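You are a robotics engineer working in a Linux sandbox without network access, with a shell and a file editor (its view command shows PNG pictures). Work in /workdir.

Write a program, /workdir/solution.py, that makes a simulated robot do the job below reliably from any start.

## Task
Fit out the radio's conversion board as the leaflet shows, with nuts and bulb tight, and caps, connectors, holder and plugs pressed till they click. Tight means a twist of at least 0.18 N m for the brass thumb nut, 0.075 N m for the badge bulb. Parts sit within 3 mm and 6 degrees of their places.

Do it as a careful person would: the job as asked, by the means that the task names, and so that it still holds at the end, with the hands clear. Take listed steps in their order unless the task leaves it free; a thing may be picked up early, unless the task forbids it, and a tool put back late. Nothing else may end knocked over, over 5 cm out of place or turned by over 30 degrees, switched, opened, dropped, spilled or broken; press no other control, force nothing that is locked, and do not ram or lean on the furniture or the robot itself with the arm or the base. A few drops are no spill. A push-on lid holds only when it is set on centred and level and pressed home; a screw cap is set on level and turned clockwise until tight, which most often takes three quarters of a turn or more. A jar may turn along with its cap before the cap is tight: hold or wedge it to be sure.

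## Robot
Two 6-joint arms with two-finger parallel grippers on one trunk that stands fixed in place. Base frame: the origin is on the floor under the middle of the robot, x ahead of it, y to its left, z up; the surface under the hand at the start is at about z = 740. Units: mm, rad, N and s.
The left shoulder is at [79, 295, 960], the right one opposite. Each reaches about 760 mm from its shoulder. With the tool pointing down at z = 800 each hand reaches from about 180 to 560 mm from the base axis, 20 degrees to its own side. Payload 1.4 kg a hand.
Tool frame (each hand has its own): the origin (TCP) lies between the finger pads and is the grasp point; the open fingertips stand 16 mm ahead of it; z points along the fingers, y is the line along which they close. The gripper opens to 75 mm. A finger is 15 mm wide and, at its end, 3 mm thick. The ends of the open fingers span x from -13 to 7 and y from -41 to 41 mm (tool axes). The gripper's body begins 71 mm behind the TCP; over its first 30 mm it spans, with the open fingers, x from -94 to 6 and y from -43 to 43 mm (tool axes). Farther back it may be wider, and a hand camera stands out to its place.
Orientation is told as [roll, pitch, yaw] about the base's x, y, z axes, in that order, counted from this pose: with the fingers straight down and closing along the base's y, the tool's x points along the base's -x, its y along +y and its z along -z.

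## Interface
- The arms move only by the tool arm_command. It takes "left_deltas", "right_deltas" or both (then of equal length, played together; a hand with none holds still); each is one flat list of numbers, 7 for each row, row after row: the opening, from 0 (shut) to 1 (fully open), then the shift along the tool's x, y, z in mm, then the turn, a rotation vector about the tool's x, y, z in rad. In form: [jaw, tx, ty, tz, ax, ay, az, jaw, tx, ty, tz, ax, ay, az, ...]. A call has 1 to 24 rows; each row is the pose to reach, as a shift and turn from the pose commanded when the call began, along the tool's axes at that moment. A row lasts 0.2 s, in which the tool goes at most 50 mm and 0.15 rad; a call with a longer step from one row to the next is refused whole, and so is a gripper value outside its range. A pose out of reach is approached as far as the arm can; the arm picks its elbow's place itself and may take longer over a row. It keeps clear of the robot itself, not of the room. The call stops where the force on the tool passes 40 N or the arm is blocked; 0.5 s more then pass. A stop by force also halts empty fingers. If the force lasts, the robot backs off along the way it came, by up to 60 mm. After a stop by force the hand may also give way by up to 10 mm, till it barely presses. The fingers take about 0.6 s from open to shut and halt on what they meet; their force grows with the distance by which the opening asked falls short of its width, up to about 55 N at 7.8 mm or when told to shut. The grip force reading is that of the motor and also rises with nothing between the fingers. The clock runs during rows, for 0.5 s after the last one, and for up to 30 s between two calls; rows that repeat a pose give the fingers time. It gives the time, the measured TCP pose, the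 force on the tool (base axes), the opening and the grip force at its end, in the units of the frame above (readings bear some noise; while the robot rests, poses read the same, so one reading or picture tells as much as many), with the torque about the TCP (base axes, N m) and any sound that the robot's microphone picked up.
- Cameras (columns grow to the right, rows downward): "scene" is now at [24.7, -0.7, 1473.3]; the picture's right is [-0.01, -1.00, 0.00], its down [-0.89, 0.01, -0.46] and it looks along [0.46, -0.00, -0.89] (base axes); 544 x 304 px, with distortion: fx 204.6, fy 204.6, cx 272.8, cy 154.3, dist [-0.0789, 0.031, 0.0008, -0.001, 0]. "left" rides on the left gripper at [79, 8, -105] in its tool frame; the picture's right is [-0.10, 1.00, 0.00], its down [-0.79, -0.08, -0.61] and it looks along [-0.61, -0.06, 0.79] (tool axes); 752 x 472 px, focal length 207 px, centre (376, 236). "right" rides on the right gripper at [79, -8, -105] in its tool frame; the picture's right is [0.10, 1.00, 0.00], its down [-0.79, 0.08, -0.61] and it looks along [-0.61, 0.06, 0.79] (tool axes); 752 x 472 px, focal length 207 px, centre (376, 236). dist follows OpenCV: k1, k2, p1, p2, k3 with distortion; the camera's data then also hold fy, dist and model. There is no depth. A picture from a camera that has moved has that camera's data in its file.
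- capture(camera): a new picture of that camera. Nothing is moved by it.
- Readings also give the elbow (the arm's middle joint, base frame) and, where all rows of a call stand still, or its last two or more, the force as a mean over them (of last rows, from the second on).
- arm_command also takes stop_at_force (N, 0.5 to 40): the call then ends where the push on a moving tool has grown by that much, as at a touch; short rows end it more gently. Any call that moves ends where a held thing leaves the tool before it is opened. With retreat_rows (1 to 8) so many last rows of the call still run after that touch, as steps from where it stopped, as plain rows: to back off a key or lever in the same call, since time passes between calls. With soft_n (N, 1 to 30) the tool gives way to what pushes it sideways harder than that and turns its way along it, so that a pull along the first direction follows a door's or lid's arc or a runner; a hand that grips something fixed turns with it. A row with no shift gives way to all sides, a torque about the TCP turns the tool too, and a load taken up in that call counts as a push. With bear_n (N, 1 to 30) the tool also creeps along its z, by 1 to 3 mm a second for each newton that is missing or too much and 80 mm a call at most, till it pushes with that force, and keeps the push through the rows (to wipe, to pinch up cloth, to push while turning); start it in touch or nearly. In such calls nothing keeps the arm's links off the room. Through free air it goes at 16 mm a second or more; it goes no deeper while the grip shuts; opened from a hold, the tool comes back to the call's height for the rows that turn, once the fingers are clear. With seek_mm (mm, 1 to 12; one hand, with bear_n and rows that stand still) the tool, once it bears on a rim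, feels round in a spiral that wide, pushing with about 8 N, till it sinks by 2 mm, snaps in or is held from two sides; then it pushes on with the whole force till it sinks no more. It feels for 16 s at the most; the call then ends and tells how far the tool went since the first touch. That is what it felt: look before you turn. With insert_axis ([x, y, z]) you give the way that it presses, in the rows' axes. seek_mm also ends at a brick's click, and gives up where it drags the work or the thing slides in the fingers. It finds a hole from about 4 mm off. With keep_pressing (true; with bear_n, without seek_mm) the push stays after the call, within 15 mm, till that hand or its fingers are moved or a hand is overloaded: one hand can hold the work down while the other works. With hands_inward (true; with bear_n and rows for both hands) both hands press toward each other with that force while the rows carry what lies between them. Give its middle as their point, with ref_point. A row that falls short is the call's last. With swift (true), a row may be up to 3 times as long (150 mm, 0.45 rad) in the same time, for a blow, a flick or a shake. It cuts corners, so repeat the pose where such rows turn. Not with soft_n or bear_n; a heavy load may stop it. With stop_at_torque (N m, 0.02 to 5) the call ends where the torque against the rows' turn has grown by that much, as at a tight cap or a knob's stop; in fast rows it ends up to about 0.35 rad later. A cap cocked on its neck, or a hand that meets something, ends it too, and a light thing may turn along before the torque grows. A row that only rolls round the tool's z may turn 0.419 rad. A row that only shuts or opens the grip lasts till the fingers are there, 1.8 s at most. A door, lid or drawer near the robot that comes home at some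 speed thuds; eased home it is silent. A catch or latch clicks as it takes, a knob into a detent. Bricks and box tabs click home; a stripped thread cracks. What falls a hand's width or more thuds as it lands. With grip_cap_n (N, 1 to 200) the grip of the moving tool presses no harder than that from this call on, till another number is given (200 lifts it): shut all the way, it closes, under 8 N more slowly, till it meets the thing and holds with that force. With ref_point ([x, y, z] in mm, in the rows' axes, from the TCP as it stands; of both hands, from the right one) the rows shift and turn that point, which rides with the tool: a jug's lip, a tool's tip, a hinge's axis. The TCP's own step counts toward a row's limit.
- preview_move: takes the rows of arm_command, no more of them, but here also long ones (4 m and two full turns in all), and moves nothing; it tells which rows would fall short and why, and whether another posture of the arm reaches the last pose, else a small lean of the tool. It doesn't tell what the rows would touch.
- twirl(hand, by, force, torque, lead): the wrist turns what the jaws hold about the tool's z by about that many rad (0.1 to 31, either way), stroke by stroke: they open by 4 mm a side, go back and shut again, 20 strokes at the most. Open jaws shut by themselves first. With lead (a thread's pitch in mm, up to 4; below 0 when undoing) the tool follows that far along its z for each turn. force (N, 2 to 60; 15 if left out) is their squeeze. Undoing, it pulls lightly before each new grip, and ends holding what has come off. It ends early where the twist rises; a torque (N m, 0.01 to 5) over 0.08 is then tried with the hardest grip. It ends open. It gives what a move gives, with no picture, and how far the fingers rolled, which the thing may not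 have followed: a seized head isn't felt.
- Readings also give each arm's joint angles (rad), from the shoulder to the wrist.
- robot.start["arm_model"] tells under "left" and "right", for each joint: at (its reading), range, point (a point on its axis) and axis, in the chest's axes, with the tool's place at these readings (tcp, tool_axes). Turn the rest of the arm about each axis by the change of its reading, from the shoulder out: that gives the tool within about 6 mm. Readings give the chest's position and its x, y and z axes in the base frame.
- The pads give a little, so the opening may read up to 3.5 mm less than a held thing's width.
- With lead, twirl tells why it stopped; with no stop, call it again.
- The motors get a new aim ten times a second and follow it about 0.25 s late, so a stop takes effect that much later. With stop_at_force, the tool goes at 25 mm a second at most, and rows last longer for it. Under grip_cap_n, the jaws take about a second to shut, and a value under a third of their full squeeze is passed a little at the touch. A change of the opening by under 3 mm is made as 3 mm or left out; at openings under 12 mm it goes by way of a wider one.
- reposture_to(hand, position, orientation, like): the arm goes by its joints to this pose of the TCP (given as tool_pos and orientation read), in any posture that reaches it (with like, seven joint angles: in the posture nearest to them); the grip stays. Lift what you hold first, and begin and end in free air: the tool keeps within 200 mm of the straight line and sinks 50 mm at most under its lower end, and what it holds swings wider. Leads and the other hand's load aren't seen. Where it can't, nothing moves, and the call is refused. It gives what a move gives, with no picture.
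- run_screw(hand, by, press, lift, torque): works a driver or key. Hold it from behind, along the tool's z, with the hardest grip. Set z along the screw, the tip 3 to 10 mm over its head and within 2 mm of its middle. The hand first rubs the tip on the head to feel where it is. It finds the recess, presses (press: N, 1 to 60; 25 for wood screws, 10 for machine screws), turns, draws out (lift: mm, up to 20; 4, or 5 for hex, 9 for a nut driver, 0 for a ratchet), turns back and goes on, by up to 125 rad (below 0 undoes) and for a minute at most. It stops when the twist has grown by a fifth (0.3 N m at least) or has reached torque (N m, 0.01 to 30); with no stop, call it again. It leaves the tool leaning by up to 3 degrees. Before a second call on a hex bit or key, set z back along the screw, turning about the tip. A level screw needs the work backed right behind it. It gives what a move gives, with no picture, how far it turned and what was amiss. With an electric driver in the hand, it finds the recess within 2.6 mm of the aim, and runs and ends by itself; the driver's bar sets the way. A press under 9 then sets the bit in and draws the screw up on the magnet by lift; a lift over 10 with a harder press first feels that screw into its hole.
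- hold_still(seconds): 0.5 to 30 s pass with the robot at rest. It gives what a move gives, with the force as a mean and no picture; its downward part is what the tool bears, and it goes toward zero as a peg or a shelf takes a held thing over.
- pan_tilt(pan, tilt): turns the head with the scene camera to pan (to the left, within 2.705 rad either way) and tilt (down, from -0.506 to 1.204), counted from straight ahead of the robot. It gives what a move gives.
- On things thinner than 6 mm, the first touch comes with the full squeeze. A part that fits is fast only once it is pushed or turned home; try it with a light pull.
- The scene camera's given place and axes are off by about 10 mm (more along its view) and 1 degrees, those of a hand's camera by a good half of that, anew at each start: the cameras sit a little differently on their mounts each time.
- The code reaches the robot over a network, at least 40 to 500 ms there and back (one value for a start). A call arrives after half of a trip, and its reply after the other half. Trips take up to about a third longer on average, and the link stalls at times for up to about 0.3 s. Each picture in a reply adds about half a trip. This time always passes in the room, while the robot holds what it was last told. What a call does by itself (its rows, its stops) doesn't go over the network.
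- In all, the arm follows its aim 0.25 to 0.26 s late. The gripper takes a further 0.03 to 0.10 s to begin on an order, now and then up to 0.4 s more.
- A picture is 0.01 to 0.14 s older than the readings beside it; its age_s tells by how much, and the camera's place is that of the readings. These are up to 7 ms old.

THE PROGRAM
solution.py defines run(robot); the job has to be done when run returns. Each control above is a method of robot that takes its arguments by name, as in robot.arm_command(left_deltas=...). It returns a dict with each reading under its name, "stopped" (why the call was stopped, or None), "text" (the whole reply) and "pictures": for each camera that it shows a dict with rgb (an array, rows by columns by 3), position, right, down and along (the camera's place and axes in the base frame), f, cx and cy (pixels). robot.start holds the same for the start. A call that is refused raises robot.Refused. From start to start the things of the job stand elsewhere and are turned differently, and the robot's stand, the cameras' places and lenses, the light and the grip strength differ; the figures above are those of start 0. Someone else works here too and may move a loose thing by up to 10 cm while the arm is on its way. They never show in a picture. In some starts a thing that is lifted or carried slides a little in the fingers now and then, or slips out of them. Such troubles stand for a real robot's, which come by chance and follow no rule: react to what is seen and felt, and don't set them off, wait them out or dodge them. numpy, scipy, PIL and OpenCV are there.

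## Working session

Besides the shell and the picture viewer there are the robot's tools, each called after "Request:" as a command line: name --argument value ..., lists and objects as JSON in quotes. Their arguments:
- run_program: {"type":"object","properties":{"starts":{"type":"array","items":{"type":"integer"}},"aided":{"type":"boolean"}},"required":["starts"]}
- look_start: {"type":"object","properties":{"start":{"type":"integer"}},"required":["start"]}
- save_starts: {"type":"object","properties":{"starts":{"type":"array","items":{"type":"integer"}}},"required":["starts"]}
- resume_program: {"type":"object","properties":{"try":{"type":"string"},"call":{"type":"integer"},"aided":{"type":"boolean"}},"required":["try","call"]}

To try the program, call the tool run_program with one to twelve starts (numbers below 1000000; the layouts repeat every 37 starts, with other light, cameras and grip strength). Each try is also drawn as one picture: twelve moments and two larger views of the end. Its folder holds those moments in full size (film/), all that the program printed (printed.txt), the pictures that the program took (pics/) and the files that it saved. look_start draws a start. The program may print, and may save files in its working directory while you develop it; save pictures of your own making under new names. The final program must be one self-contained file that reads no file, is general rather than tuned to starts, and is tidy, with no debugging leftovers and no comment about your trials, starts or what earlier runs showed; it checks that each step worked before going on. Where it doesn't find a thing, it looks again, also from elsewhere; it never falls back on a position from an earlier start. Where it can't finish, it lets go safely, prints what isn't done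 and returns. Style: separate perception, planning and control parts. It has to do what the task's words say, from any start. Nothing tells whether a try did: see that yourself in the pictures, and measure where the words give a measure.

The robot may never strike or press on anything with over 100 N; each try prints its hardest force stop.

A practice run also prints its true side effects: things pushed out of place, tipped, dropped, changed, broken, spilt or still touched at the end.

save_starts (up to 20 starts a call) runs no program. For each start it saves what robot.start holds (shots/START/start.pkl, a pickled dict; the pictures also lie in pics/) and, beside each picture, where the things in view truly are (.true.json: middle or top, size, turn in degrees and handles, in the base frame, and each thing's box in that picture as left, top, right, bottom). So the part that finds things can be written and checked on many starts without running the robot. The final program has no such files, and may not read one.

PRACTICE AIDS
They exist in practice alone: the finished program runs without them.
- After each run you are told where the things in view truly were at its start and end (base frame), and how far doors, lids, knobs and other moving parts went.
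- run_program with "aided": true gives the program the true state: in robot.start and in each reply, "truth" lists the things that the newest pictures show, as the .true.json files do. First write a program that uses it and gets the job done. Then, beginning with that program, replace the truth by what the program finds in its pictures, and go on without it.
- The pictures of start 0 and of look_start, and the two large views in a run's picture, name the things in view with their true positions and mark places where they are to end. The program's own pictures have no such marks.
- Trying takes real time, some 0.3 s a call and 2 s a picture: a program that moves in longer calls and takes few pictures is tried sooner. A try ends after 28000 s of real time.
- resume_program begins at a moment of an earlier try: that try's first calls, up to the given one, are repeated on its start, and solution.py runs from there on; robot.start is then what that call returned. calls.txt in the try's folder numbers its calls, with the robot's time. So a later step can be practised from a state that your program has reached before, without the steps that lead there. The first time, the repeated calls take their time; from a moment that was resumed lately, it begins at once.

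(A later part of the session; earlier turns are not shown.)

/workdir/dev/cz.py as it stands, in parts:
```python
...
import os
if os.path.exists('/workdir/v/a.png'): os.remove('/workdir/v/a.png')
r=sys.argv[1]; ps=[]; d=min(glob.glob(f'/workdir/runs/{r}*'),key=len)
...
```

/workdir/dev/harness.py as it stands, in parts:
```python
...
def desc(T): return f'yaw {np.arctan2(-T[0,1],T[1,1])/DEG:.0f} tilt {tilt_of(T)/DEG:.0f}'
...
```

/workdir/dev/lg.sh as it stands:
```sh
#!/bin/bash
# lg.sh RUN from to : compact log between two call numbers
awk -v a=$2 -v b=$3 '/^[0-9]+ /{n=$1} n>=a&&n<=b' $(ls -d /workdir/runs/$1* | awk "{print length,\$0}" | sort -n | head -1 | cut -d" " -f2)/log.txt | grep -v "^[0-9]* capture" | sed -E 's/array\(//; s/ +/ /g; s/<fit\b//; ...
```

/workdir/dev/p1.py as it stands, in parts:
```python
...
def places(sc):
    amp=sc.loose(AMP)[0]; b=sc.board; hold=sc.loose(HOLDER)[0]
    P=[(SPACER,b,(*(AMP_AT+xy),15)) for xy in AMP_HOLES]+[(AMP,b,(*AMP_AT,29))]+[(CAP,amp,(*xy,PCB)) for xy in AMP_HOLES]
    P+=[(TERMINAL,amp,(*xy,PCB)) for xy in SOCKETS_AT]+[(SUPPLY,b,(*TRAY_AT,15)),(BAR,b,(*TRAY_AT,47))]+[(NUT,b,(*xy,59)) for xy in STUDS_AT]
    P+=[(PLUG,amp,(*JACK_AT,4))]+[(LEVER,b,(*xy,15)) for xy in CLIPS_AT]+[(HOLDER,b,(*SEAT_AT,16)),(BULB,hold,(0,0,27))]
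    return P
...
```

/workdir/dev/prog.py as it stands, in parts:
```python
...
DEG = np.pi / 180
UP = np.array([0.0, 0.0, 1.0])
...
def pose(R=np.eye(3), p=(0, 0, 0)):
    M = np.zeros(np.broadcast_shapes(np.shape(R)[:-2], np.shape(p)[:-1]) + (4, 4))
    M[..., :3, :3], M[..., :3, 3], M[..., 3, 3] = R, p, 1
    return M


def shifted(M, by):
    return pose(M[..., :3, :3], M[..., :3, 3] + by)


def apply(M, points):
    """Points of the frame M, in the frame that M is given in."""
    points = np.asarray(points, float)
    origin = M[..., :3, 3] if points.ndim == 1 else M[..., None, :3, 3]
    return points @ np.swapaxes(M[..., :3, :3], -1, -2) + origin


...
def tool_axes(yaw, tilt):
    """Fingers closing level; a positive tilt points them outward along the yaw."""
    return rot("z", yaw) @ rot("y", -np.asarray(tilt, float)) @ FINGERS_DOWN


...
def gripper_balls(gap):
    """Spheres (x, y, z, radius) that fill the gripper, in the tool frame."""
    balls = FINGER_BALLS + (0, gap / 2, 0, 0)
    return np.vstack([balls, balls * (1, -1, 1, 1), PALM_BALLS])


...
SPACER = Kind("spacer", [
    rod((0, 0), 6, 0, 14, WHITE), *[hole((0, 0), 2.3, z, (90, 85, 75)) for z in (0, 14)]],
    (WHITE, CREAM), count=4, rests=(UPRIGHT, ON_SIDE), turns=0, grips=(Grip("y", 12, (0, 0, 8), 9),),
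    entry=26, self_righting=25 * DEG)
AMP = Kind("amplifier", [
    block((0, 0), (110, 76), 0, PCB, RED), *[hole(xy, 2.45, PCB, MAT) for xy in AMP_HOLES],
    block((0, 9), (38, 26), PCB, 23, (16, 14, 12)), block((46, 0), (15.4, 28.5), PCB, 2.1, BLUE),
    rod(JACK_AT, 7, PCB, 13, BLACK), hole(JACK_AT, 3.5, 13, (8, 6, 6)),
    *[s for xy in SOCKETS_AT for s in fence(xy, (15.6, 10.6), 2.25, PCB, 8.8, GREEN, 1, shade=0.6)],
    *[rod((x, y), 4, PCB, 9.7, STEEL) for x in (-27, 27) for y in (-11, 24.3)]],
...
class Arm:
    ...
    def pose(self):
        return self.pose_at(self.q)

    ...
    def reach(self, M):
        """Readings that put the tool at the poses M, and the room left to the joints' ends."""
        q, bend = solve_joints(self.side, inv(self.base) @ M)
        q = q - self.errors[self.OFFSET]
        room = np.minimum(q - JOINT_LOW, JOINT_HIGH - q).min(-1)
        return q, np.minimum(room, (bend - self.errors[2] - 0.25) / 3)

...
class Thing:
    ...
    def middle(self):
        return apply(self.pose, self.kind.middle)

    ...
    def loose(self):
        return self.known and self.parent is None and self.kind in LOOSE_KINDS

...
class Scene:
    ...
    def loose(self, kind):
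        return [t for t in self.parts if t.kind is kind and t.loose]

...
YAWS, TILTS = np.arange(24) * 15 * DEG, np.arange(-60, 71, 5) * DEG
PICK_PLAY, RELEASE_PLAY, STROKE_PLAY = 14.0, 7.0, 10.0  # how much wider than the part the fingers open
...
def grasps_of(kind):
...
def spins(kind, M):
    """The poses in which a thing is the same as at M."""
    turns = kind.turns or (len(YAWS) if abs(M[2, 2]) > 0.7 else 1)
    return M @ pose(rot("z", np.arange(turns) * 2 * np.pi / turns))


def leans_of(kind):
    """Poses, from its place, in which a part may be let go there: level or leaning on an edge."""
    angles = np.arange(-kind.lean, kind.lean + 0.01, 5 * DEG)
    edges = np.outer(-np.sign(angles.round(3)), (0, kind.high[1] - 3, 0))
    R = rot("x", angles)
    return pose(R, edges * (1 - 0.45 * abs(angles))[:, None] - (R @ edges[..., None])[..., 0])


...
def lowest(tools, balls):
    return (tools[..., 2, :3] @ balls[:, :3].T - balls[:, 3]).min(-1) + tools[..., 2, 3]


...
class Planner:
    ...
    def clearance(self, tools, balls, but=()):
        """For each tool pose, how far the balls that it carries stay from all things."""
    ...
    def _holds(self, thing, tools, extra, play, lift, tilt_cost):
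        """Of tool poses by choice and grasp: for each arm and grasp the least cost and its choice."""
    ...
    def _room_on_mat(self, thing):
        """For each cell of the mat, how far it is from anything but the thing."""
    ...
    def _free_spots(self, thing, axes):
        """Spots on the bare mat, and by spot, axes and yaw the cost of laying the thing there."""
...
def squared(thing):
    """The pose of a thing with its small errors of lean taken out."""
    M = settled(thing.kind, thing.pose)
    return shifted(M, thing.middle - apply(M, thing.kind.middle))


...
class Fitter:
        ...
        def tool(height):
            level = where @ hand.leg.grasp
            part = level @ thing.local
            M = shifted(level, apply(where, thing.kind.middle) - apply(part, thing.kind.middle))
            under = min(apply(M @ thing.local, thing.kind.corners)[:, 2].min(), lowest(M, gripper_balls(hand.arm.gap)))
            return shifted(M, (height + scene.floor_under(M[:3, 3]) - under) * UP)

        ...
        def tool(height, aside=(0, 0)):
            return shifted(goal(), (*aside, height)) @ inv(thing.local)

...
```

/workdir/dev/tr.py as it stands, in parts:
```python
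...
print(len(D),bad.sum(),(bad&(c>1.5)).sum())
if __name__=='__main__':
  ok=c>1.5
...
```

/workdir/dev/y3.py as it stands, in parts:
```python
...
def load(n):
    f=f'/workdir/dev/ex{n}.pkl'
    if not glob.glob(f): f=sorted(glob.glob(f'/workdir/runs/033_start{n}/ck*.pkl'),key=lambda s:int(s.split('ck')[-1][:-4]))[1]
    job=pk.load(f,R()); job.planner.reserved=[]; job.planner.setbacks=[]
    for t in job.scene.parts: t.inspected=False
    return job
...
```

```bash
cd /workdir && sed -n 120,215p src/c_belief.py; grep -n "^def \|^class " src/d_vision.py; sed -n '/^def guess_poses/,/^def /p' src/d_vision.py
```

```text
    def jacobian(self, camera=False):
        """The world twist of the tool, or of its camera, for each error of the belief."""
        _, points, axes = chain(self.side, self._true_joints(self.q))
        joints = adjoint(self.base) @ np.c_[np.cross(points, axes), axes].T
        mount = adjoint(self.pose @ self.mount) * camera
        own = np.c_[joints, adjoint(pose(p=shoulder(self.side))), mount,
                    joints[:, 3:5] * self._hang(self.q), joints, np.eye(6, 3)]
        return own @ self.belief.selector(self.slot)


class Thing:
    """A thing that lies in the room (no parent), rides on another thing or is held by an arm."""

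    def __init__(self, belief, kind):
        self.belief, self.kind = belief, kind
        self.slot = belief.admit(self, np.ones(6))
        self.parent, self.local, self.known = None, np.eye(4), False
        self.grain = np.inf     # the size of a pixel in the picture in which it was recognised
        self.inspected = False  # whether that was a close look from above

    def nudge(self, by):
        self.local = self.local @ twist(by)

    @property
    def pose(self):
        return self.parent.pose @ self.local if self.parent else self.local

    @property
    def middle(self):
        return apply(self.pose, self.kind.middle)

    @property
    def body(self):
        return self.kind.solids, self.pose

    @property
    def loose(self):
        return self.known and self.parent is None and self.kind in LOOSE_KINDS

    @property
    def held(self):
        return isinstance(self.parent, Arm)

    def rides_on(self, other):
        return self.parent is other or isinstance(self.parent, Thing) and self.parent.rides_on(other)

    def jacobian(self):
        own = adjoint(self.pose) @ self.belief.selector(self.slot)
        return own + self.parent.jacobian() if self.parent else own

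    def doubt(self, against, point):
        """The covariance of a point that rides on the thing, as seen from another thing."""
        return self.belief.spread((adjoint(pose(p=-point)) @ (self.jacobian() - against.jacobian()))[:3])

    def _own_noise(self, spread, axes):
        A = adjoint(pose(self.pose[:3, :3].T @ axes, self.kind.middle))
        return A @ np.diag(np.square(spread)) @ A.T

    def put(self, M, spread, parent=None):
        """Starts afresh at M; spread is about the middle, in the room's axes."""
        self.parent, self.known = parent, True
        self.local = inv(parent.pose) @ M if parent else M
        self.belief.replace(self.slot, 0 * self.belief.selector(self.slot),
                            self._own_noise(spread, np.eye(3)))

    def forget(self):
        self.hand_to(None)
        self.known = False

    def loosen(self, spread, axes=np.eye(3)):
        self.belief.cov[self.slot, self.slot] += self._own_noise(spread, axes)

    def hand_to(self, parent):
        """Changes the parent and keeps all that is known about the pose."""
        M, A = self.pose, self.jacobian() - (parent.jacobian() if parent else 0)
        self.belief.replace(self.slot, adjoint(inv(M)) @ A, 0)
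        self.parent, self.local = parent, inv(parent.pose) @ M if parent else M

    def constrain(self, M, spread, axes=np.eye(3), against=None):
        """Takes it as measured that the thing is at M, which rides on `against`."""
        frame = pose(axes, self.middle)
        A = adjoint(inv(frame)) @ (self.jacobian() - (against.jacobian() if against else 0))
        H = np.diag(1 / np.square(spread))
        self.belief.update(A, H, H @ untwist(inv(frame) @ M @ inv(self.pose) @ frame), 0)


def camera_pose(picture):
    u, _, v = np.linalg.svd(np.array([picture["right"], picture["down"], picture["along"]]).T)
    return pose(u @ v, picture["position"])


5:def log_colour(rgb):
9:class View:
55:def cast(eye, rays, bodies):
74:class Edges:
169:class Fit:
179:def search_reach(view, centre, size, spread):
185:def fit_model(view, moving, fixed, centre, spread, reach, move=np.zeros(6), leniency=0.0):
207:def picture_noise(view, thing):
216:def plan_view(view, z, cell=4.0):
223:def find_outline(view, z, evidence, template, yaws):
238:def brown(r, g, b):
243:def rough_move(view, M, spread):
263:def find_board(view):
275:def find_leaflet(view):
287:def mismatch(log, colour):
297:def unlike_mat(log):
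301:def silhouette(view, bodies, grow):
315:def blind_spot(view):
321:def blobs(mask):
331:def guess_poses(view, kind, blob, hidden, floor):
361:def shading_error(view, thing_body, others, points):
def guess_poses(view, kind, blob, hidden, floor):
    """Resting poses whose silhouettes overlap the blob, as (overlap, pose), the best first."""
    centre = blob.mean(0)
    spot = view.on_level(centre, floor + min(kind.high - kind.low) / 2)
    spread = view.project(spot + kind.radius * np.vstack([np.eye(3), -np.eye(3)])) - centre
    half = 1.15 * norm(spread, axis=0) / np.sqrt(2) + 1
    cell = np.maximum(half / 15, 0.7)
    uv = centre + np.mgrid[-15:16, -15:16].reshape(2, -1).T * cell
    rays, area = view.rays(uv), len(blob) / cell.prod()
    field = np.zeros(hidden.shape, "f4")
    field[blob[:, 1].astype(int), blob[:, 0].astype(int)] = 1
    shape = [s for s in kind.solids if s.bulky and s.sharp]
    guesses = []
    for rank, rest in enumerate(kind.rests):
        turns = kind.turns if abs(rest[2, 2]) > 0.7 else 1
        for n, yaw in enumerate(np.arange(0, 360 / turns, 15) if turns else [0]):
            R = rot("z", yaw * DEG) @ rest
            M = kind.resting(R, spot[:2], floor)
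            covered = uv[cast(view.eye, rays, [(shape, M)])[2] == 0]
            if n == 0 and not 0.25 < area / (len(covered) + 1) < 3:
                break
            z = apply(M, kind.middle)[2]
            slide = view.on_level(centre, z) - view.on_level(covered.mean(0), z)
            u, v = np.clip(covered + centre - covered.mean(0), 0, view.size - 1).astype(int).T
            common = field[v, u].sum()
            overlap = common / (area + len(covered) - 0.7 * hidden[v, u].sum() - common)
            guesses.append((overlap - 0.06 * (rank > 0), shifted(M, slide)))
    return sorted(guesses, key=lambda guess: -guess[0])


def shading_error(view, thing_body, others, points):
```

```bash
cd /workdir && dev/lg.sh 040_start25 159 265 170 | grep -E "LEG|TROUBLE|STEP" ; dev/lg.sh 040_start27 40 70 190 | head -60
```

```text
STEP fit 4 amplifier
 LEG amplifier [658. -207. 751.] right yaw -20 tilt 42 askew 48.75 lean 0.00 axis [-0.99 0.11 0. ]
 LEG amplifier [510. -295. 752.] right yaw -90 tilt 10 askew 40.0 lean -0.00 axis [0.02 1. 0. ]
 LEG amplifier [510. -295. 752.] right yaw 90 tilt 10 askew 40.0 lean 0.00 axis [0.02 1. 0. ]
 LEG amplifier [509. -294. 752.] right yaw -90 tilt 0 askew 40.0 lean 0.00 axis [-0.04 -1. -0. ]
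 LEG amplifier [510. -295. 752.] right yaw 95 tilt 0 askew 40.0 lean -0.00 axis [-0.04 1. 0. ]
 LEG amplifier [510. -295. 752.] right yaw 95 tilt -0 askew 40.0 lean 0.00 axis [-0.03 1. 0. ]
 TROUBLE the amplifier cannot be turned the right way
40 90s l travel<_look_at<observe 4 [302.6 65. 803. ] F [1.1 -4.1 -2.6]  gap 75.0 0.0
 fit board 803 0.83 11 [-0.1 -1.4 -1. -0.3 0. -0.2]
42 94s l travel<_look_at<observe 6 [410.4 131.7 804.9] F [1. -0.8 0.7]  gap 75.0 0.1
 fit board 968 0.89 9 [-0.9 -1.1 0.1 0.2 -0.3 -0.3]
CHECKPOINT 43
STEP gather clamp bar
STEP gather lever connector
STEP gather bulb
STEP gather lamp holder
STEP gather thumb nut
STEP gather terminal block
STEP gather cap
 LEG cap [203. 160. 746.] left yaw -70 tilt -30 askew 38.25 lean 0.00 axis [0. -0.93 0.37]
44 101s l travel<pick<move 15 [202.2 156.9 878.6] F [-0.5 2. 2.2]  gap 38.0 0.1 left hand out of reach approached as far as the arm can: row 13 (row 13: the arm would meet the robot's body; 
 TROUBLE the arm falls short
45 102s l open<recover<do 1 [202.6 156.7 877.9] F [-1.58 2.45 0.65]  gap 45.0 0.0
46 103s l glide<recover<do 1 [202. 158.2 876.9] F [-0.6 2.5 0.2]  gap 45.0 0.0
 LEG cap [203. 160. 746.] left yaw 70 tilt -30 askew 38.25 lean -0.00 axis [0. 0.95 0.32]
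 TROUBLE no free path
47 105s l open<recover<do 1 [201.7 157.8 876.6] F [-1.52 2.16 0.67]  gap 52.0 0.1
48 106s l glide<recover<do 1 [201.5 158.6 875.8] F [0.9 0.1 1.2]  gap 52.0 0.0
 LEG cap [203. 160. 746.] left yaw -70 tilt -30 askew 38.25 lean 0.00 axis [0. -0.93 0.37]
49 108s l travel<pick<move 5 [202. 155.2 822. ] F [0. 0.5 1.1]  gap 38.0 0.1 left hand out of reach approached as far as the arm can: row 4 (row 4: the arm would meet the robot's body; short
 fit board 778 0.84 4 [-1.6 0.6 -0.7 0.2 0.3 -0. ]
 fit cap 39 0.94 2 [0.8 -0.3 -0.1 -0.3 0. -1.1]
51 110s l glide<pick<move 3 [200.7 157.7 787. ] F [-1.1 0.5 1.8]  gap 38.0 0.0
52 111s l glide<pick<move 4 [198.9 157.4 765.6] F [0.5 0.6 0.6]  gap 38.0 0.1
 fit board 483 0.81 2 [-0. -0. -0.4 -0.1 0.1 -0.1]
 fit cap 57 0.90 2 [0.1 -0.5 -0.2 0.2 -0. -0.3]
54 113s l settle<pick<move 3 [199.6 156.2 763.3] F [-1.2 2.7 1.8]  gap 38.0 0.1
55 114s l close<pick<move 2 [199.3 156.3 763.5] F [0.23 -0.23 1.01]  gap 10.6 56.8
56 116s l glide<rise<pick 3 [199.7 155.2 786.8] F [0.6 -1.8 -1.6]  gap 10.6 57.2
 fit cap 45 0.86 1 [-0.4 2.9 2.3 0.1 0. -0.8]
58 121s l travel<lay<move 22 [219.7 468.5 786.7] F [-2.8 -1.8 1.6]  gap 10.6 57.3
 fit board 288 0.87 0 [-0.8 -0.9 -0.1 -0. 0.1 -0.1]
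 fit cap 45 0.80 1 [-0.2 0. 1. 0.1 -0.2 -0.2]
60 123s l glide<lay<move 4 [223.6 471.2 767.2] F [-2.5 -1. 0.7]  gap 10.6 57.2
61 124s l glide<lay<move 3 [223.6 470.8 763.3] F [4.2 2.8 3.3]  gap 10.6 57.1
62 126s l open<let_go<lay 1 [223.6 470.6 763. ] F [-1.24 -0.25 2.59]  gap 19.6 0.7
63 127s l glide<withdraw<let_go 4 [232.8 473.7 789. ] F [-1.2 0.9 -2.5]  gap 19.6 0.0
 fit cap 46 1.00 0 [0. -0.1 1.5 0.3 -0.5 0.5]
65 133s l park<travel<_look_at 8 [277. 479.3 1000.1] F [0. -1.1 -1.6]  gap 74.8 0.1
66 137s r travel<_look_at<observe 15 [587.9 -94.6 860.2] F [-7.2 -1.8 -0.4]  gap 75.0 0.1
 fit board 644 0.77 9 [1.9 -4. 0.6 -0.2 -0.3 0.1]
 TROUBLE the cap is out of reach
68 138s r open<recover<do 1 [588.3 -94.3 860.7] F [-4.43 -1.15 0.52]  gap 75.0 0.1
69 139s r glide<recover<do 1 [588.3 -94.3 860.7] F [-4. 0.1 1.2]  gap 75.0 0.0
CHECKPOINT 69
STEP fit 0 spacer
 LEG spacer [536. -162. 747.] right yaw 15 tilt 35 -> yaw 62 tilt 35 final lean -0.00 width 12
70 142s r travel<pick<fetch 7 [520.7 -167.4 781.6] F [0.5 -0.1 2.1]  gap 26.3 0.1
```

```bash
cd /workdir/dev && ls ../runs/040_start25 | head -30; cat > c18.py <<'E'
from harness import *
class R: start=None; n=0
job=pk.load('/workdir/runs/040_start25/ck159.pkl',R()); sc=job.scene; pl=job.planner
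print('board',sc.board.pose[:3,3],np.arctan2(sc.board.pose[1,0],sc.board.pose[0,0])/DEG)
for t in sc.parts: print(t.kind.name,t.known,t.middle.round(),(np.arctan2(t.pose[1,0],t.pose[0,0])/DEG).round())
t=sc.loose(AMP)[0]; kind=AMP; grasps=grasps_of(kind); goal=job.places[4].pose
starts, goals, leans = spins(kind, squared(t)), spins(kind, goal), leans_of(kind)
pick, start = pl._holds(t, starts[:, None] @ grasps.tool, 0, PICK_PLAY, 30, 0.1)
put, end = pl._holds(t, (goals @ leans)[:, None] @ grasps.tool, 0, RELEASE_PLAY, kind.entry + kind.approach, kind.tilt_cost)
for a in range(2):
  for g in range(len(grasps.tool)):
    if np.isfinite(pick[a,g]) or np.isfinite(put[a,g]): print(a,g,grasps.width[g],desc(grasps.tool[g]),pick[a,g].round(2),put[a,g].round(2)) if grasps.cost[g]<0.01 else 0
E
python3 c18.py | head -90
```

```text
calls.txt
ck1005.pkl
ck114.pkl
ck1337.pkl
ck136.pkl
ck1361.pkl
ck1383.pkl
ck1427.pkl
ck1454.pkl
ck1503.pkl
ck159.pkl
ck31.pkl
ck4.pkl
ck51.pkl
ck67.pkl
ck89.pkl
film
film.png
log.txt
pics
printed.txt
solution.py
st
sum.txt
board [582.14  78.79 740.  ] -89.99988010643264
open fingers False [509.  99. 842.] -120.0
amplifier True [ 658. -207.  751.] -104.0
cap True [ 572. -202.  746.] -119.0
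stand True [427.   9. 748.] 0.0
lever connector True [423. 234. 747.] 160.0
spacer True [571. 190. 762.] 105.0
spacer True [506.  93. 762.] 60.0
thumb nut True [396. 295. 748.] -1.0
terminal block True [433. 151. 747.] 86.0
power supply True [697. 298. 756.] -176.0
plug True [615. 337. 746.] 11.0
cap False [343. 205. 746.] -144.0
clamp bar True [515. 286. 746.] 119.0
lever connector True [501. 457. 747.] 80.0
thumb nut True [480. 371. 748.] 2.0
cap True [ 434. -274.  746.] -125.0
cap True [478. -99. 746.] -164.0
cap True [402. -95. 746.] 128.0
spacer True [506. 190. 762.] 15.0
bulb True [ 389. -201.  751.] -86.0
terminal block True [ 525. -126.  747.] -145.0
cap False [ 675. -163.  746.] 106.0
cap False [600. 236. 746.] 82.0
spacer True [570.  92. 762.] -135.0
lamp holder True [ 513. -200.  753.] -122.0
0 8 26 yaw -0 tilt 5 inf 0.81
0 9 26 yaw -0 tilt 10 inf 0.38
0 10 26 yaw -0 tilt 15 inf 0.27
0 11 26 yaw -0 tilt 20 inf 0.25
0 12 26 yaw -0 tilt 25 inf 0.26
0 13 26 yaw -0 tilt 30 inf 0.29
0 14 26 yaw -0 tilt 35 inf 0.34
0 15 26 yaw -0 tilt 40 inf 0.47
0 16 26 yaw -0 tilt 45 inf 0.73
0 17 26 yaw -0 tilt 50 inf 1.15
0 18 26 yaw -0 tilt 55 inf 1.72
0 25 26 yaw 180 tilt -35 inf 0.2
0 26 26 yaw 180 tilt -30 inf 0.13
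0 27 26 yaw 180 tilt -25 inf 0.1
0 28 26 yaw 180 tilt -20 inf 0.08
0 29 26 yaw 180 tilt -15 inf 0.08
0 30 26 yaw 180 tilt -10 inf 0.08
0 31 26 yaw 180 tilt -5 inf 0.1
0 32 26 yaw 180 tilt -0 inf 0.14
0 33 26 yaw 180 tilt 5 inf 0.22
0 34 26 yaw 180 tilt 10 inf 0.38
0 35 26 yaw 180 tilt 15 inf 0.86
0 164 38 yaw 90 tilt 10 inf 0.35
0 165 38 yaw 90 tilt 15 inf 0.16
0 166 38 yaw 90 tilt 20 inf 0.16
0 167 38 yaw 90 tilt 25 inf 0.18
0 168 38 yaw 90 tilt 30 inf 0.23
0 169 38 yaw 90 tilt 35 inf 0.28
0 170 38 yaw 90 tilt 40 inf 0.41
0 171 38 yaw 90 tilt 45 inf 0.69
0 172 38 yaw 90 tilt 50 inf 1.1
0 173 38 yaw 90 tilt 55 inf 1.66
0 174 38 yaw 90 tilt 60 inf 2.36
1 169 38 yaw 90 tilt 35 0.35 inf
1 170 38 yaw 90 tilt 40 0.24 inf
1 173 38 yaw 90 tilt 55 inf 2.45
1 174 38 yaw 90 tilt 60 inf 2.57
```

```bash
cd /workdir/dev && cat > mp.py <<'E'
# mp.py RUN_startN/ckN KIND : map of the mat
from harness import *
class R: start=None; n=0
def draw(job,kind=None,extra=()):
    sc=job.scene; pl=job.planner
    S=0.75
    img=np.zeros((int(720*S),int(1440*S),3),'u1')
    def px(p): return int((720-p[1])*S),int((850-p[0])*S)
    m=cv2.resize(sc.mat[::-1,::-1].astype('u1')*70,img.shape[1::-1],interpolation=0); img[...,1]=m
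    if kind:
        t=[t for t in sc.parts if t.kind is kind][0]; room=pl._room_on_mat(t)
        img[...,0]=cv2.resize((room[::-1,::-1]*3).clip(0,255).astype('u1'),img.shape[1::-1],interpolation=0)
        sp,c=pl._free_spots(t,kind.rests[0][None])
        for s,cc in zip(sp,c): cv2.circle(img,px(s),3,(0,255,255) if np.isfinite(cc.min()) else (0,0,255),-1); cv2.putText(img,f'{cc.min():.1f}',px(s),0,0.35,(255,255,255))
    for t in sc.things:
        h=cv2.convexHull(np.array([px(p) for p in apply(t.pose,t.kind.corners)])); cv2.polylines(img,[h],True,(200,200,200)); cv2.putText(img,t.kind.name[:4],px(t.middle),0,0.35,(150,200,255))
    for p in extra: cv2.circle(img,px(p),3,(255,0,255),-1)
    for x in range(200,850,100): cv2.putText(img,str(x),(0,px((x,0))[1]),0,0.35,(255,255,255))
    for y in range(-600,700,200): cv2.putText(img,str(y),(px((0,y))[0],10),0,0.35,(255,255,255))
    return img
if __name__=='__main__':
    cv2.imwrite('/workdir/v/a.png',np.vstack([draw(pk.load('/workdir/runs/'+a.split(':')[0]+'.pkl',R()),getattr(prog,a.split(':')[1]) if ':' in a else None) for a in sys.argv[1:]]))
E
python3 mp.py 040_start25/ck1005:AMP
```

```text
(no output)
```

View /workdir/v/a.png

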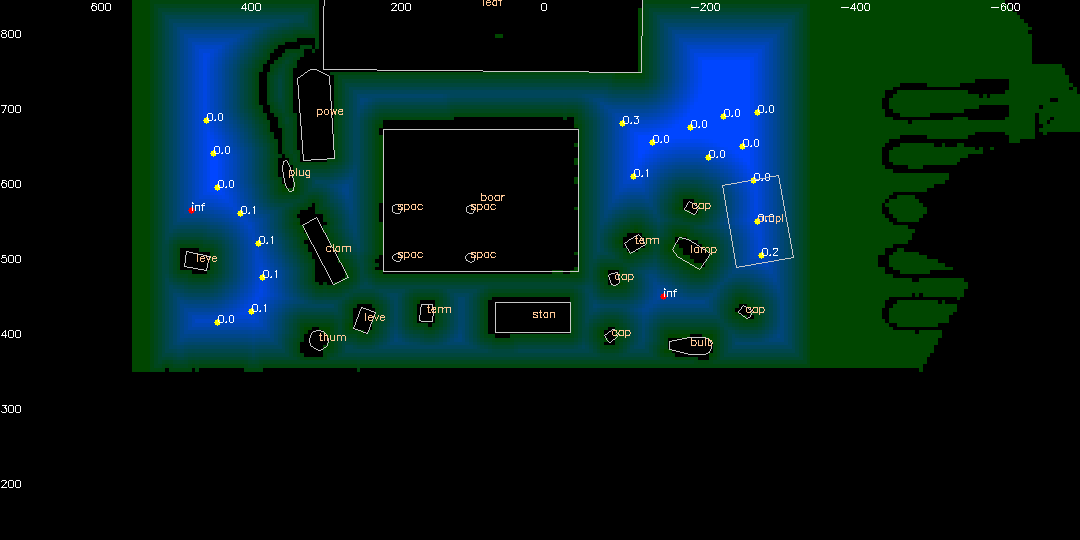

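```bash
cd /workdir && ls runs/040_start25/film runs/040_start25/pics | head -30; ls shots | tr '\n' ' '
```

```text
runs/040_start25/film:
00_0s.png
01_48s.png
02_129s.png
03_211s.png
04_329s.png
05_500s.png
06_763s.png
07_940s.png
08_1157s.png
09_1422s.png
10_1849s.png
11_2230s.png

runs/040_start25/pics:
000_left.json
000_left.png
000_right.json
000_right.png
000_scene.json
000_scene.png
005_scene.json
005_scene.png
009_left.json
009_left.png
011_left.json
011_left.png
014_left.json
014_left.png
017_left.json
0 1 10 11 12 13 14 15 16 17 18 19 2 3 4 5 6 7 8 9 
```

```bash
cd /workdir && dev/lg.sh 040_start27 88 170 200 | grep -v -E "^ (fit|at|seen)" | cut -c1-200 | head -70; grep -h "out of reach approached" runs/040_start27/log.txt | sed -E 's/.*out of reach approached as far as the arm can//' | cut -c1-260 | head
```

```text
88 163s r glide<withdraw<let_go 4 [375.8 185.3 792.6] F [5.7 8. -2.7]  gap 19.4 0.1
90 169s r park<travel<_look_at 22 [279.9 -473. 998.9] F [2. -1.2 0.6]  gap 75.0 0.1
91 172s l travel<_look_at<observe 10 [403.1 252.5 801.4] F [0.9 -0.9 2.2]  gap 74.8 0.0
 RESTS [-0.03 1.35 0.43 -0.25 0.25 0. ] 
CHECKPOINT 92
STEP fit 1 spacer
 LEG spacer [197. -118. 747.] left yaw -165 tilt 50 -> yaw 105 tilt 50 [290. 480. 740.] width 12
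 TROUBLE no free path
93 175s l open<recover<do 1 [402.9 252.5 801.3] F [-0.3 0.02 1.52]  gap 74.8 0.0
94 176s l glide<recover<do 1 [404.3 253.1 803.9] F [0. 0.3 -3.2]  gap 74.8 0.0
 LEG spacer [197. -118. 747.] left yaw -165 tilt 50 -> yaw 105 tilt 50 [290. 480. 740.] width 12
 TROUBLE no free path
95 178s l open<recover<do 1 [404.5 253.1 804. ] F [0.31 -0.42 -1.82]  gap 74.8 0.1
96 179s l glide<recover<do 1 [405.5 252.4 805.1] F [-0.1 -0.8 -2.3]  gap 74.8 0.2
 LEG spacer [197. -118. 747.] left yaw -165 tilt 50 -> yaw 105 tilt 50 [290. 480. 740.] width 12
 TROUBLE no free path
97 181s l open<recover<do 1 [405.6 252.4 805.2] F [-0.16 0.05 -1.29]  gap 74.8 0.1
98 182s l glide<recover<do 1 [405.6 251.7 805.4] F [-0.8 0.9 -1.1]  gap 74.8 0.1
 LEG spacer [488. -265. 747.] right yaw -105 tilt -20 -> yaw 166 tilt -20 final lean -0.00 width 12
99 185s l park<travel<pick 10 [276.7 478.2 999. ] F [-0.2 0.2 -1. ]  gap 74.8 0.0
100 188s r travel<pick<fetch 12 [475.8 -262.9 785.4] F [-1. 0.7 1.2]  gap 26.0 0.0
 TROUBLE the spacer is not where it was
102 191s r open<recover<do 1 [475.5 -262.6 785. ] F [-1.54 0.37 1.63]  gap 33.0 0.1
103 193s r glide<recover<do 3 [475.4 -262.4 798.6] F [0.2 0. -1.1]  gap 33.0 0.1
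 REVIEW plug [368. 419. 746.]
104 196s r park<travel<_look_at 12 [275.7 -467.6 999.6] F [-3.1 1.8 -3.2]  gap 74.9 0.0
105 198s l travel<_look_at<observe 8 [376. 489.8 789.4] F [-1.1 0. 2.2]  gap 74.8 0.0
 REVIEW plug [437. -174. 746.]
107 202s l park<travel<_look_at 8 [278. 479.9 995.6] F [0.2 -0.7 -2.2]  gap 74.8 0.1
108 205s r travel<_look_at<observe 14 [492.6 -138.6 784.7] F [-0.6 -0.5 1.4]  gap 74.9 0.0
 LEG spacer [197. -117. 747.] left yaw -165 tilt 50 -> yaw 105 tilt 50 [290. 480. 740.] width 12
110 211s r park<travel<pick 14 [274.6 -466.9 998. ] F [1.2 -0.9 -1.6]  gap 74.9 0.0
 TROUBLE no free path
 LEG spacer [197. -117. 747.] left yaw -165 tilt 50 -> yaw 105 tilt 50 [290. 480. 740.] width 12
 TROUBLE no free path
 LEG spacer [543. -283. 747.] right yaw -0 tilt 25 -> yaw 31 tilt 25 final lean -0.00 width 12
111 216s r travel<pick<fetch 11 [528.1 -282.6 784.8] F [-0.2 0. 2.1]  gap 25.7 0.0
113 217s r glide<pick<fetch 2 [529.5 -283.5 771.4] F [-0.1 -0.6 2.1]  gap 25.7 0.0
114 218s r glide<pick<fetch 3 [528.5 -283.7 755.2] F [2.1 -0.5 1.8]  gap 25.7 0.1
116 221s r close<pick<fetch 2 [527.9 -283.6 754.6] F [-0.11 0.02 1.15]  gap 10.6 32.9
117 222s r glide<rise<pick 3 [528.6 -283.6 774. ] F [-1.4 -0.1 -2. ]  gap 10.6 33.8
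119 226s r travel<come_over 12 [374.6 97.6 843.8] F [-3.5 -5.8 -1.1]  gap 10.6 33.1
121 228s r glide<come_over 4 [380.5 91.6 811. ] F [-0.7 -0.5 0.3]  gap 10.6 33.7
123 230s r glide 4 [377.1 92.3 798.6] F [-1.6 -2.2 1.6]  gap 10.6 33.6
125 232s r settle 4 [376.2 96.7 799.8] F [-1.6 -2.3 0.9]  gap 10.6 33.7
126 233s r settle 4 [376.3 95. 799.6] F [0.2 1.5 1.5]  gap 10.6 33.7
127 234s r glide 4 [379.3 97.1 795.2] F [0.7 0.9 9.8]  gap 10.6 33.1
 MISSED [-0.19 0. ] next [1. 0.5]
128 236s r glide 4 [378. 95.8 801. ] F [-1.3 -0.8 -1.3]  gap 10.4 33.1
129 237s r glide 2 [378.1 95.1 798.9] F [-4.2 -5.8 0.9]  gap 10.4 33.9
131 239s r glide 4 [378.9 95.9 795. ] F [-0.9 0.7 11.2]  gap 10.6 33.2
 MISSED [0.83 1.17] next [-1.5 -1. ]
132 240s r glide 4 [375.7 93.7 799.5] F [-1.2 -1.6 -2.2]  gap 10.6 33.7
133 242s r glide 2 [374.8 93.6 798.5] F [0.3 -0.9 -0.7]  gap 10.6 33.9
135 244s r settle 4 [375.3 93.5 799.5] F [2.8 2.2 -0.9]  gap 10.6 33.0
136 245s r glide 4 [374.9 94.3 789.6] F [-1.9 -1.9 -0.3]  gap 10.6 33.3
137 247s r glide 5 [374.6 93.8 771.7] F [-1.8 -3.2 5.6]  gap 10.6 33.3
139 248s r open<let_go 1 [374.7 95.1 769.1] F [-0.47 -0.95 1.77]  gap 19.4 0.4
140 250s r glide<withdraw<let_go 4 [370. 92.4 797.6] F [2.4 2.8 -0.8]  gap 19.4 0.0
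 RESTS [0.19 -0.5 0.38 -0.04 0.04 -0. ] 
CHECKPOINT 141
STEP fit 2 spacer
 LEG spacer [198. -117. 747.] left yaw -165 tilt 50 -> yaw 105 tilt 50 [290. 480. 740.] width 12
142 256s r park<travel<pick 18 [274.9 -467.4 997.7] F [1.8 -2.4 0.5]  gap 75.0 0.0
 TROUBLE no free path
 LEG spacer [198. -117. 747.] left yaw -165 tilt 50 -> yaw 105 tilt 50 [290. 480. 740.] width 12
 TROUBLE no free path
 LEG spacer [198. -117. 747.] left yaw -165 tilt 50 -> yaw 105 tilt 50 [290. 480. 740.] width 12
 TROUBLE no free path
 LEG spacer [198. -117. 747.] left yaw -165 tilt 50 -> yaw 105 tilt 50 [290. 480. 740.] width 12
```

```bash
cd /workdir/dev && python3 mp.py 040_start27/ck43:CAP 040_start28/ck431:PLUG
```

```text
(no output)
```

View /workdir/v/a.png

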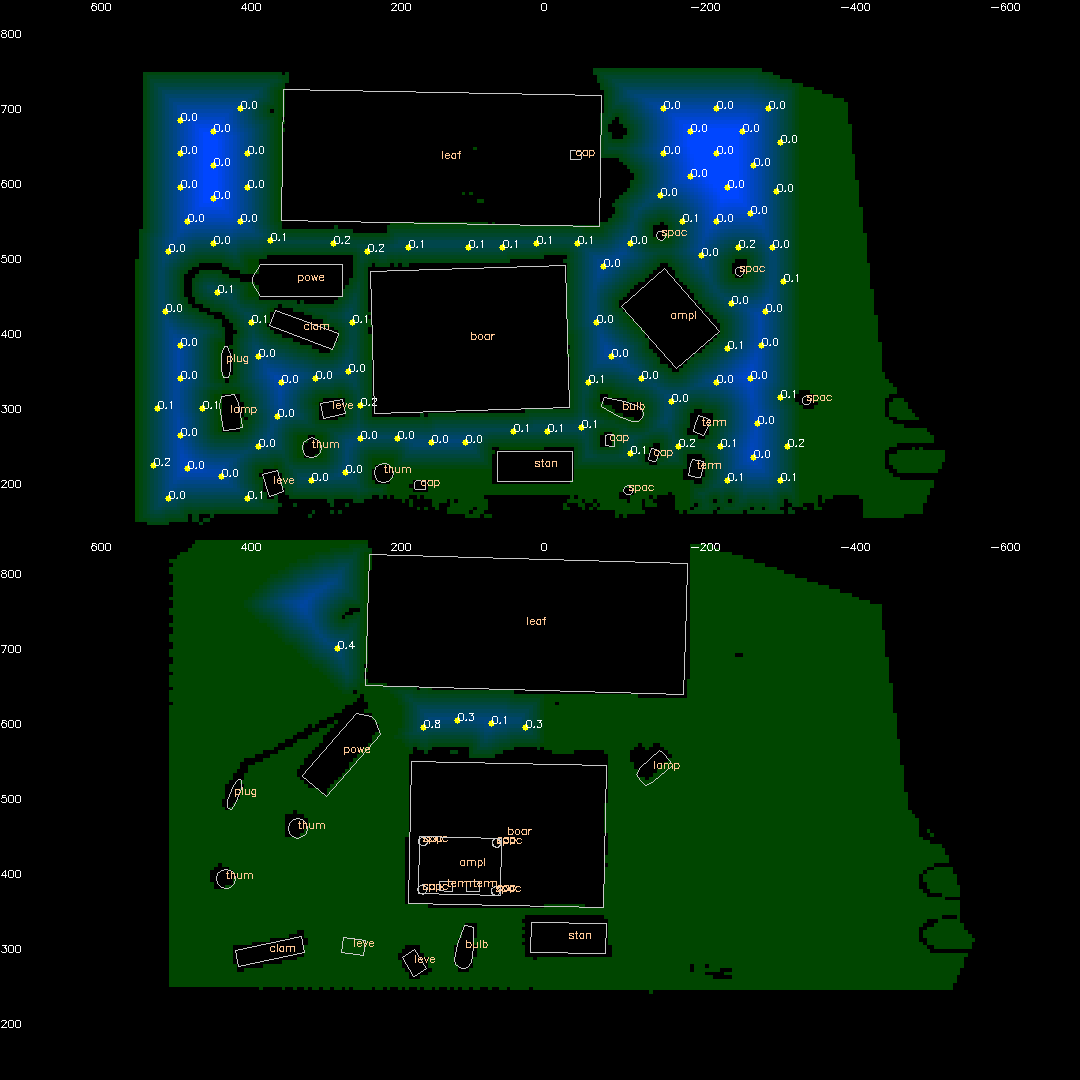

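```bash
cd /workdir; grep -h "would meet" runs/0*/log.txt | sed -E 's/ F \[.*gap/ gap/' | cut -c1-330 | tail -12; grep -h -c "would meet" runs/040*/log.txt | tr '\n' ' '
```

```text
1063 1688s l press<set_in<fit 4 [306.7 -72.1 782.3] gap 29.1 58.9 left hand out of reach, approached as far as the arm can: row 1 (row 1: the arm would meet the robot's body; short by 5.0 mm and 0.017 rad)
1064 1688s l press<set_in<fit 4 [306.7 -72.1 782.3] gap 29.1 58.8 left hand out of reach, approached as far as the arm can: row 1 (row 1: the arm would meet the robot's body; short by 6.0 mm and 0.017 rad)
1065 1689s l press<set_in<fit 4 [306.7 -72.1 782.3] gap 29.1 59.0 left hand out of reach, approached as far as the arm can: row 1 (row 1: the arm would meet the robot's body; short by 5.0 mm and 0.017 rad)
1066 1690s l press<set_in<fit 4 [306.8 -72.1 782.2] gap 29.1 58.8 left hand out of reach, approached as far as the arm can: row 1 (row 1: the arm would meet the robot's body; short by 5.0 mm and 0.017 rad)
1067 1691s l press<set_in<fit 4 [306.8 -72.1 782.2] gap 29.1 59.2 left hand out of reach, approached as far as the arm can: row 1 (row 1: the arm would meet the robot's body; short by 5.0 mm and 0.017 rad)
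1068 1692s l press<set_in<fit 4 [306.8 -72.1 782.2] gap 29.1 58.4 left hand out of reach, approached as far as the arm can: row 1 (row 1: the arm would meet the robot's body; short by 5.0 mm and 0.017 rad)
1069 1692s l press<set_in<fit 4 [306.8 -72.1 782.2] gap 29.1 59.2 left hand out of reach, approached as far as the arm can: row 1 (row 1: the arm would meet the robot's body; short by 6.0 mm and 0.017 rad)
1070 1693s l press<set_in<fit 4 [306.8 -72.1 782.2] gap 29.1 59.3 left hand out of reach, approached as far as the arm can: row 1 (row 1: the arm would meet the robot's body; short by 5.0 mm and 0.017 rad)
1066 2010s r travel<pick<fetch 19 [320.4  28.2 839.8] gap 36.0 0.0 right hand out of reach, approached as far as the arm can: row 17 (row 17: the arm would meet the robot's body; short by 6.0 mm and 0.0 rad)
44 101s l travel<pick<move 15 [202.2 156.9 878.6] gap 38.0 0.1 left hand out of reach, approached as far as the arm can: row 13 (row 13: the arm would meet the robot's body; short by 40.0 mm and 0.0 rad)
49 108s l travel<pick<move 5 [202.  155.2 822. ] gap 38.0 0.1 left hand out of reach, approached as far as the arm can: row 4 (row 4: the arm would meet the robot's body; short by 19.0 mm and 0.0 rad)
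286 501s l travel<pick<fetch 18 [217. 208. 821.] gap 39.8 0.0 left hand out of reach, approached as far as the arm can: row 17 (row 17: the arm would meet the robot's body; short by 17.0 mm and 0.0 rad)
0 0 0 0 0 0 0 3 0 0 0 0 
```

```bash
cd /workdir/dev && cat > c19.py <<'E'
from harness import *
class R: start=None; n=0
job=pk.load('/workdir/runs/040_start27/ck141.pkl',R()); sc=job.scene; pl=job.planner
t=min(sc.loose(SPACER),key=lambda t:t.middle[0]); print(t.middle)
R_=tool_axes(YAWS[:,None],TILTS)
tools=pose(R_,t.middle+UP-9*R_[...,2]); balls=gripper_balls(26)
cl=pl.clearance(tools.reshape(-1,4,4),balls,[t]).reshape(tools.shape[:2]); low=lowest(tools,balls)
for arm in pl.arms:
    room=np.minimum(arm.reach(tools)[1],arm.reach(shifted(tools,30*UP))[1])
    print(arm.name,'   ',' '.join(f'{x:3.0f}' for x in TILTS/DEG))
    for i,y in enumerate(YAWS): 
        if (room[i]>0.03).any(): print(f'{y/DEG:7.0f} ',' '.join(f'{cl[i,j]/0.6:3.0f}' if room[i,j]>0.03 and low[i,j]>741 else '  .' for j in range(len(TILTS))))
E
python3 c19.py
```

```text
[ 197.53 -117.37  747.21]
left     -60 -55 -50 -45 -40 -35 -30 -25 -20 -15 -10  -5   0   5  10  15  20  25  30  35  40  45  50  55  60  65  70
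      0    .   .   .   .   .   .   .   .   .   . -41 -47 -54 -62 -71   .   .   .   .   .   .   .   .   .   .   .   .
     15    .   .   .   .   .   .   .   .   .   . -41 -47 -54 -62 -71   .   .   .   .   .   .   .   .   .   .   .   .
     30    .   .   .   .   .   .   .   .   .   . -41 -47 -54 -62 -71   .   .   .   .   .   .   .   .   .   .   .   .
     45    .   .   .   .   .   .   .   .   .   . -41 -47 -54 -62 -71   .   .   .   .   .   .   .   .   .   .   .   .
    165    .   .   .   .   .   .   .   .   .   . -92 -87   .   .   .   .   .   .   .   .   .   .   .   .   .   .   .
    180    .   .   .   .   .   .   .   .   .   . -88 -82 -75 -68 -61   .   .   .   .   .   .   .   .   .   .   .   .
    195    .   .   .   .   .   .   .   .   .   . -92 -87 -81 -74 -67   .   .   .   .   .   .   .   .   .   .   .   .
    210    .   .   .   .   .   .   .   .   .   . -90 -85 -80 -74 -67   .   .   .   .   .   .   .   .   .   .   .   .
    225    .   .   .   .   .   .   .   .   .   . -81 -77 -72 -67 -62   .   .   .   .   .   .   .   .   .   .   .   .
    240    .   .   .   .   .   .   .   .   .   . -65 -62 -59 -56 -52   .   .   .   .   .   .   .   .   .   .   .   .
    255    .   .   .   .   .   .   .   .   .   . -44 -43 -41 -39 -37   .   .   .   .   .   .   .   .   .   .   .   .
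    270    .   .   .   .   .   .   .   .   .   . -19 -19 -19 -19 -19   .   .   .   .   .   .   .   .   .   .   .   .
    285    .   .   .   .   .   .   .   .   .   . -18 -21 -24 -27 -29   .   .   .   .   .   .   .   .   .   .   .   .
    300    .   .   .   .   .   .   .   .   .   . -32 -38 -44 -49 -54   .   .   .   .   .   .   .   .   .   .   .   .
    315    .   .   .   .   .   .   .   .   .   . -41 -47 -54 -62 -71   .   .   .   .   .   .   .   .   .   .   .   .
    330    .   .   .   .   .   .   .   .   .   . -41 -47 -54 -62 -71   .   .   .   .   .   .   .   .   .   .   .   .
    345    .   .   .   .   .   .   .   .   .   . -41 -47 -54 -62 -71   .   .   .   .   .   .   .   .   .   .   .   .
right     -60 -55 -50 -45 -40 -35 -30 -25 -20 -15 -10  -5   0   5  10  15  20  25  30  35  40  45  50  55  60  65  70
      0    .   .   .   .   .   .   .   .   .   . -41 -47 -54 -62 -71   .   .   .   .   .   .   .   .   .   .   .   .
     15    .   .   .   .   .   .   .   .   .   . -41 -47 -54 -62 -71   .   .   .   .   .   .   .   .   .   .   .   .
     30    .   .   .   .   .   .   .   .   .   . -41 -47 -54 -62 -71   .   .   .   .   .   .   .   .   .   .   .   .
     45    .   .   .   .   .   .   .   .   .   . -41 -47 -54 -62 -71   .   .   .   .   .   .   .   .   .   .   .   .
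     60    .   .   .   .   .   .   .   .   .   . -32 -38 -44 -49 -54   .   .   .   .   .   .   .   .   .   .   .   .
     75    .   .   .   .   .   .   .   .   .   . -18 -21 -24 -27 -29   .   .   .   .   .   .   .   .   .   .   .   .
     90    .   .   .   .   .   .   .   .   .   . -19 -19 -19 -19 -19   .   .   .   .   .   .   .   .   .   .   .   .
    105    .   .   .   .   .   .   .   .   .   . -44 -43 -41 -39 -37   .   .   .   .   .   .   .   .   .   .   .   .
    120    .   .   .   .   .   .   .   .   .   . -65 -62 -59 -56 -52   .   .   .   .   .   .   .   .   .   .   .   .
    135    .   .   .   .   .   .   .   .   .   . -81 -77 -72 -67 -62   .   .   .   .   .   .   .   .   .   .   .   .
    150    .   .   .   .   .   .   .   .   .   . -90 -85 -80 -74 -67   .   .   .   .   .   .   .   .   .   .   .   .
    165    .   .   .   .   .   .   .   .   .   . -92 -87 -81 -74 -67   .   .   .   .   .   .   .   .   .   .   .   .
    180    .   .   .   .   .   .   .   .   .   . -88 -82   .   .   .   .   .   .   .   .   .   .   .   .   .   .   .
    195    .   .   .   .   .   .   .   .   .   .   .   .   .   .   .   .   .   .   .   .   .   .   .   .   .   .   .
    270    .   .   .   .   .   .   .   .   .   .   .   .   .   .   .   .   .   .   .   .   .   .   .   .   .   .   .
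    285    .   .   .   .   .   .   .   .   .   . -18 -21   .   .   .   .   .   .   .   .   .   .   .   .   .   .   .
    300    .   .   .   .   .   .   .   .   .   . -32 -38 -44 -49 -54   .   .   .   .   .   .   .   .   .   .   .   .
    315    .   .   .   .   .   .   .   .   .   . -41 -47 -54 -62 -71   .   .   .   .   .   .   .   .   .   .   .   .
    330    .   .   .   .   .   .   .   .   .   . -41 -47 -54 -62 -71   .   .   .   .   .   .   .   .   .   .   .   .
    345    .   .   .   .   .   .   .   .   .   . -41 -47 -54 -62 -71   .   .   .   .   .   .   .   .   .   .   .   .
```

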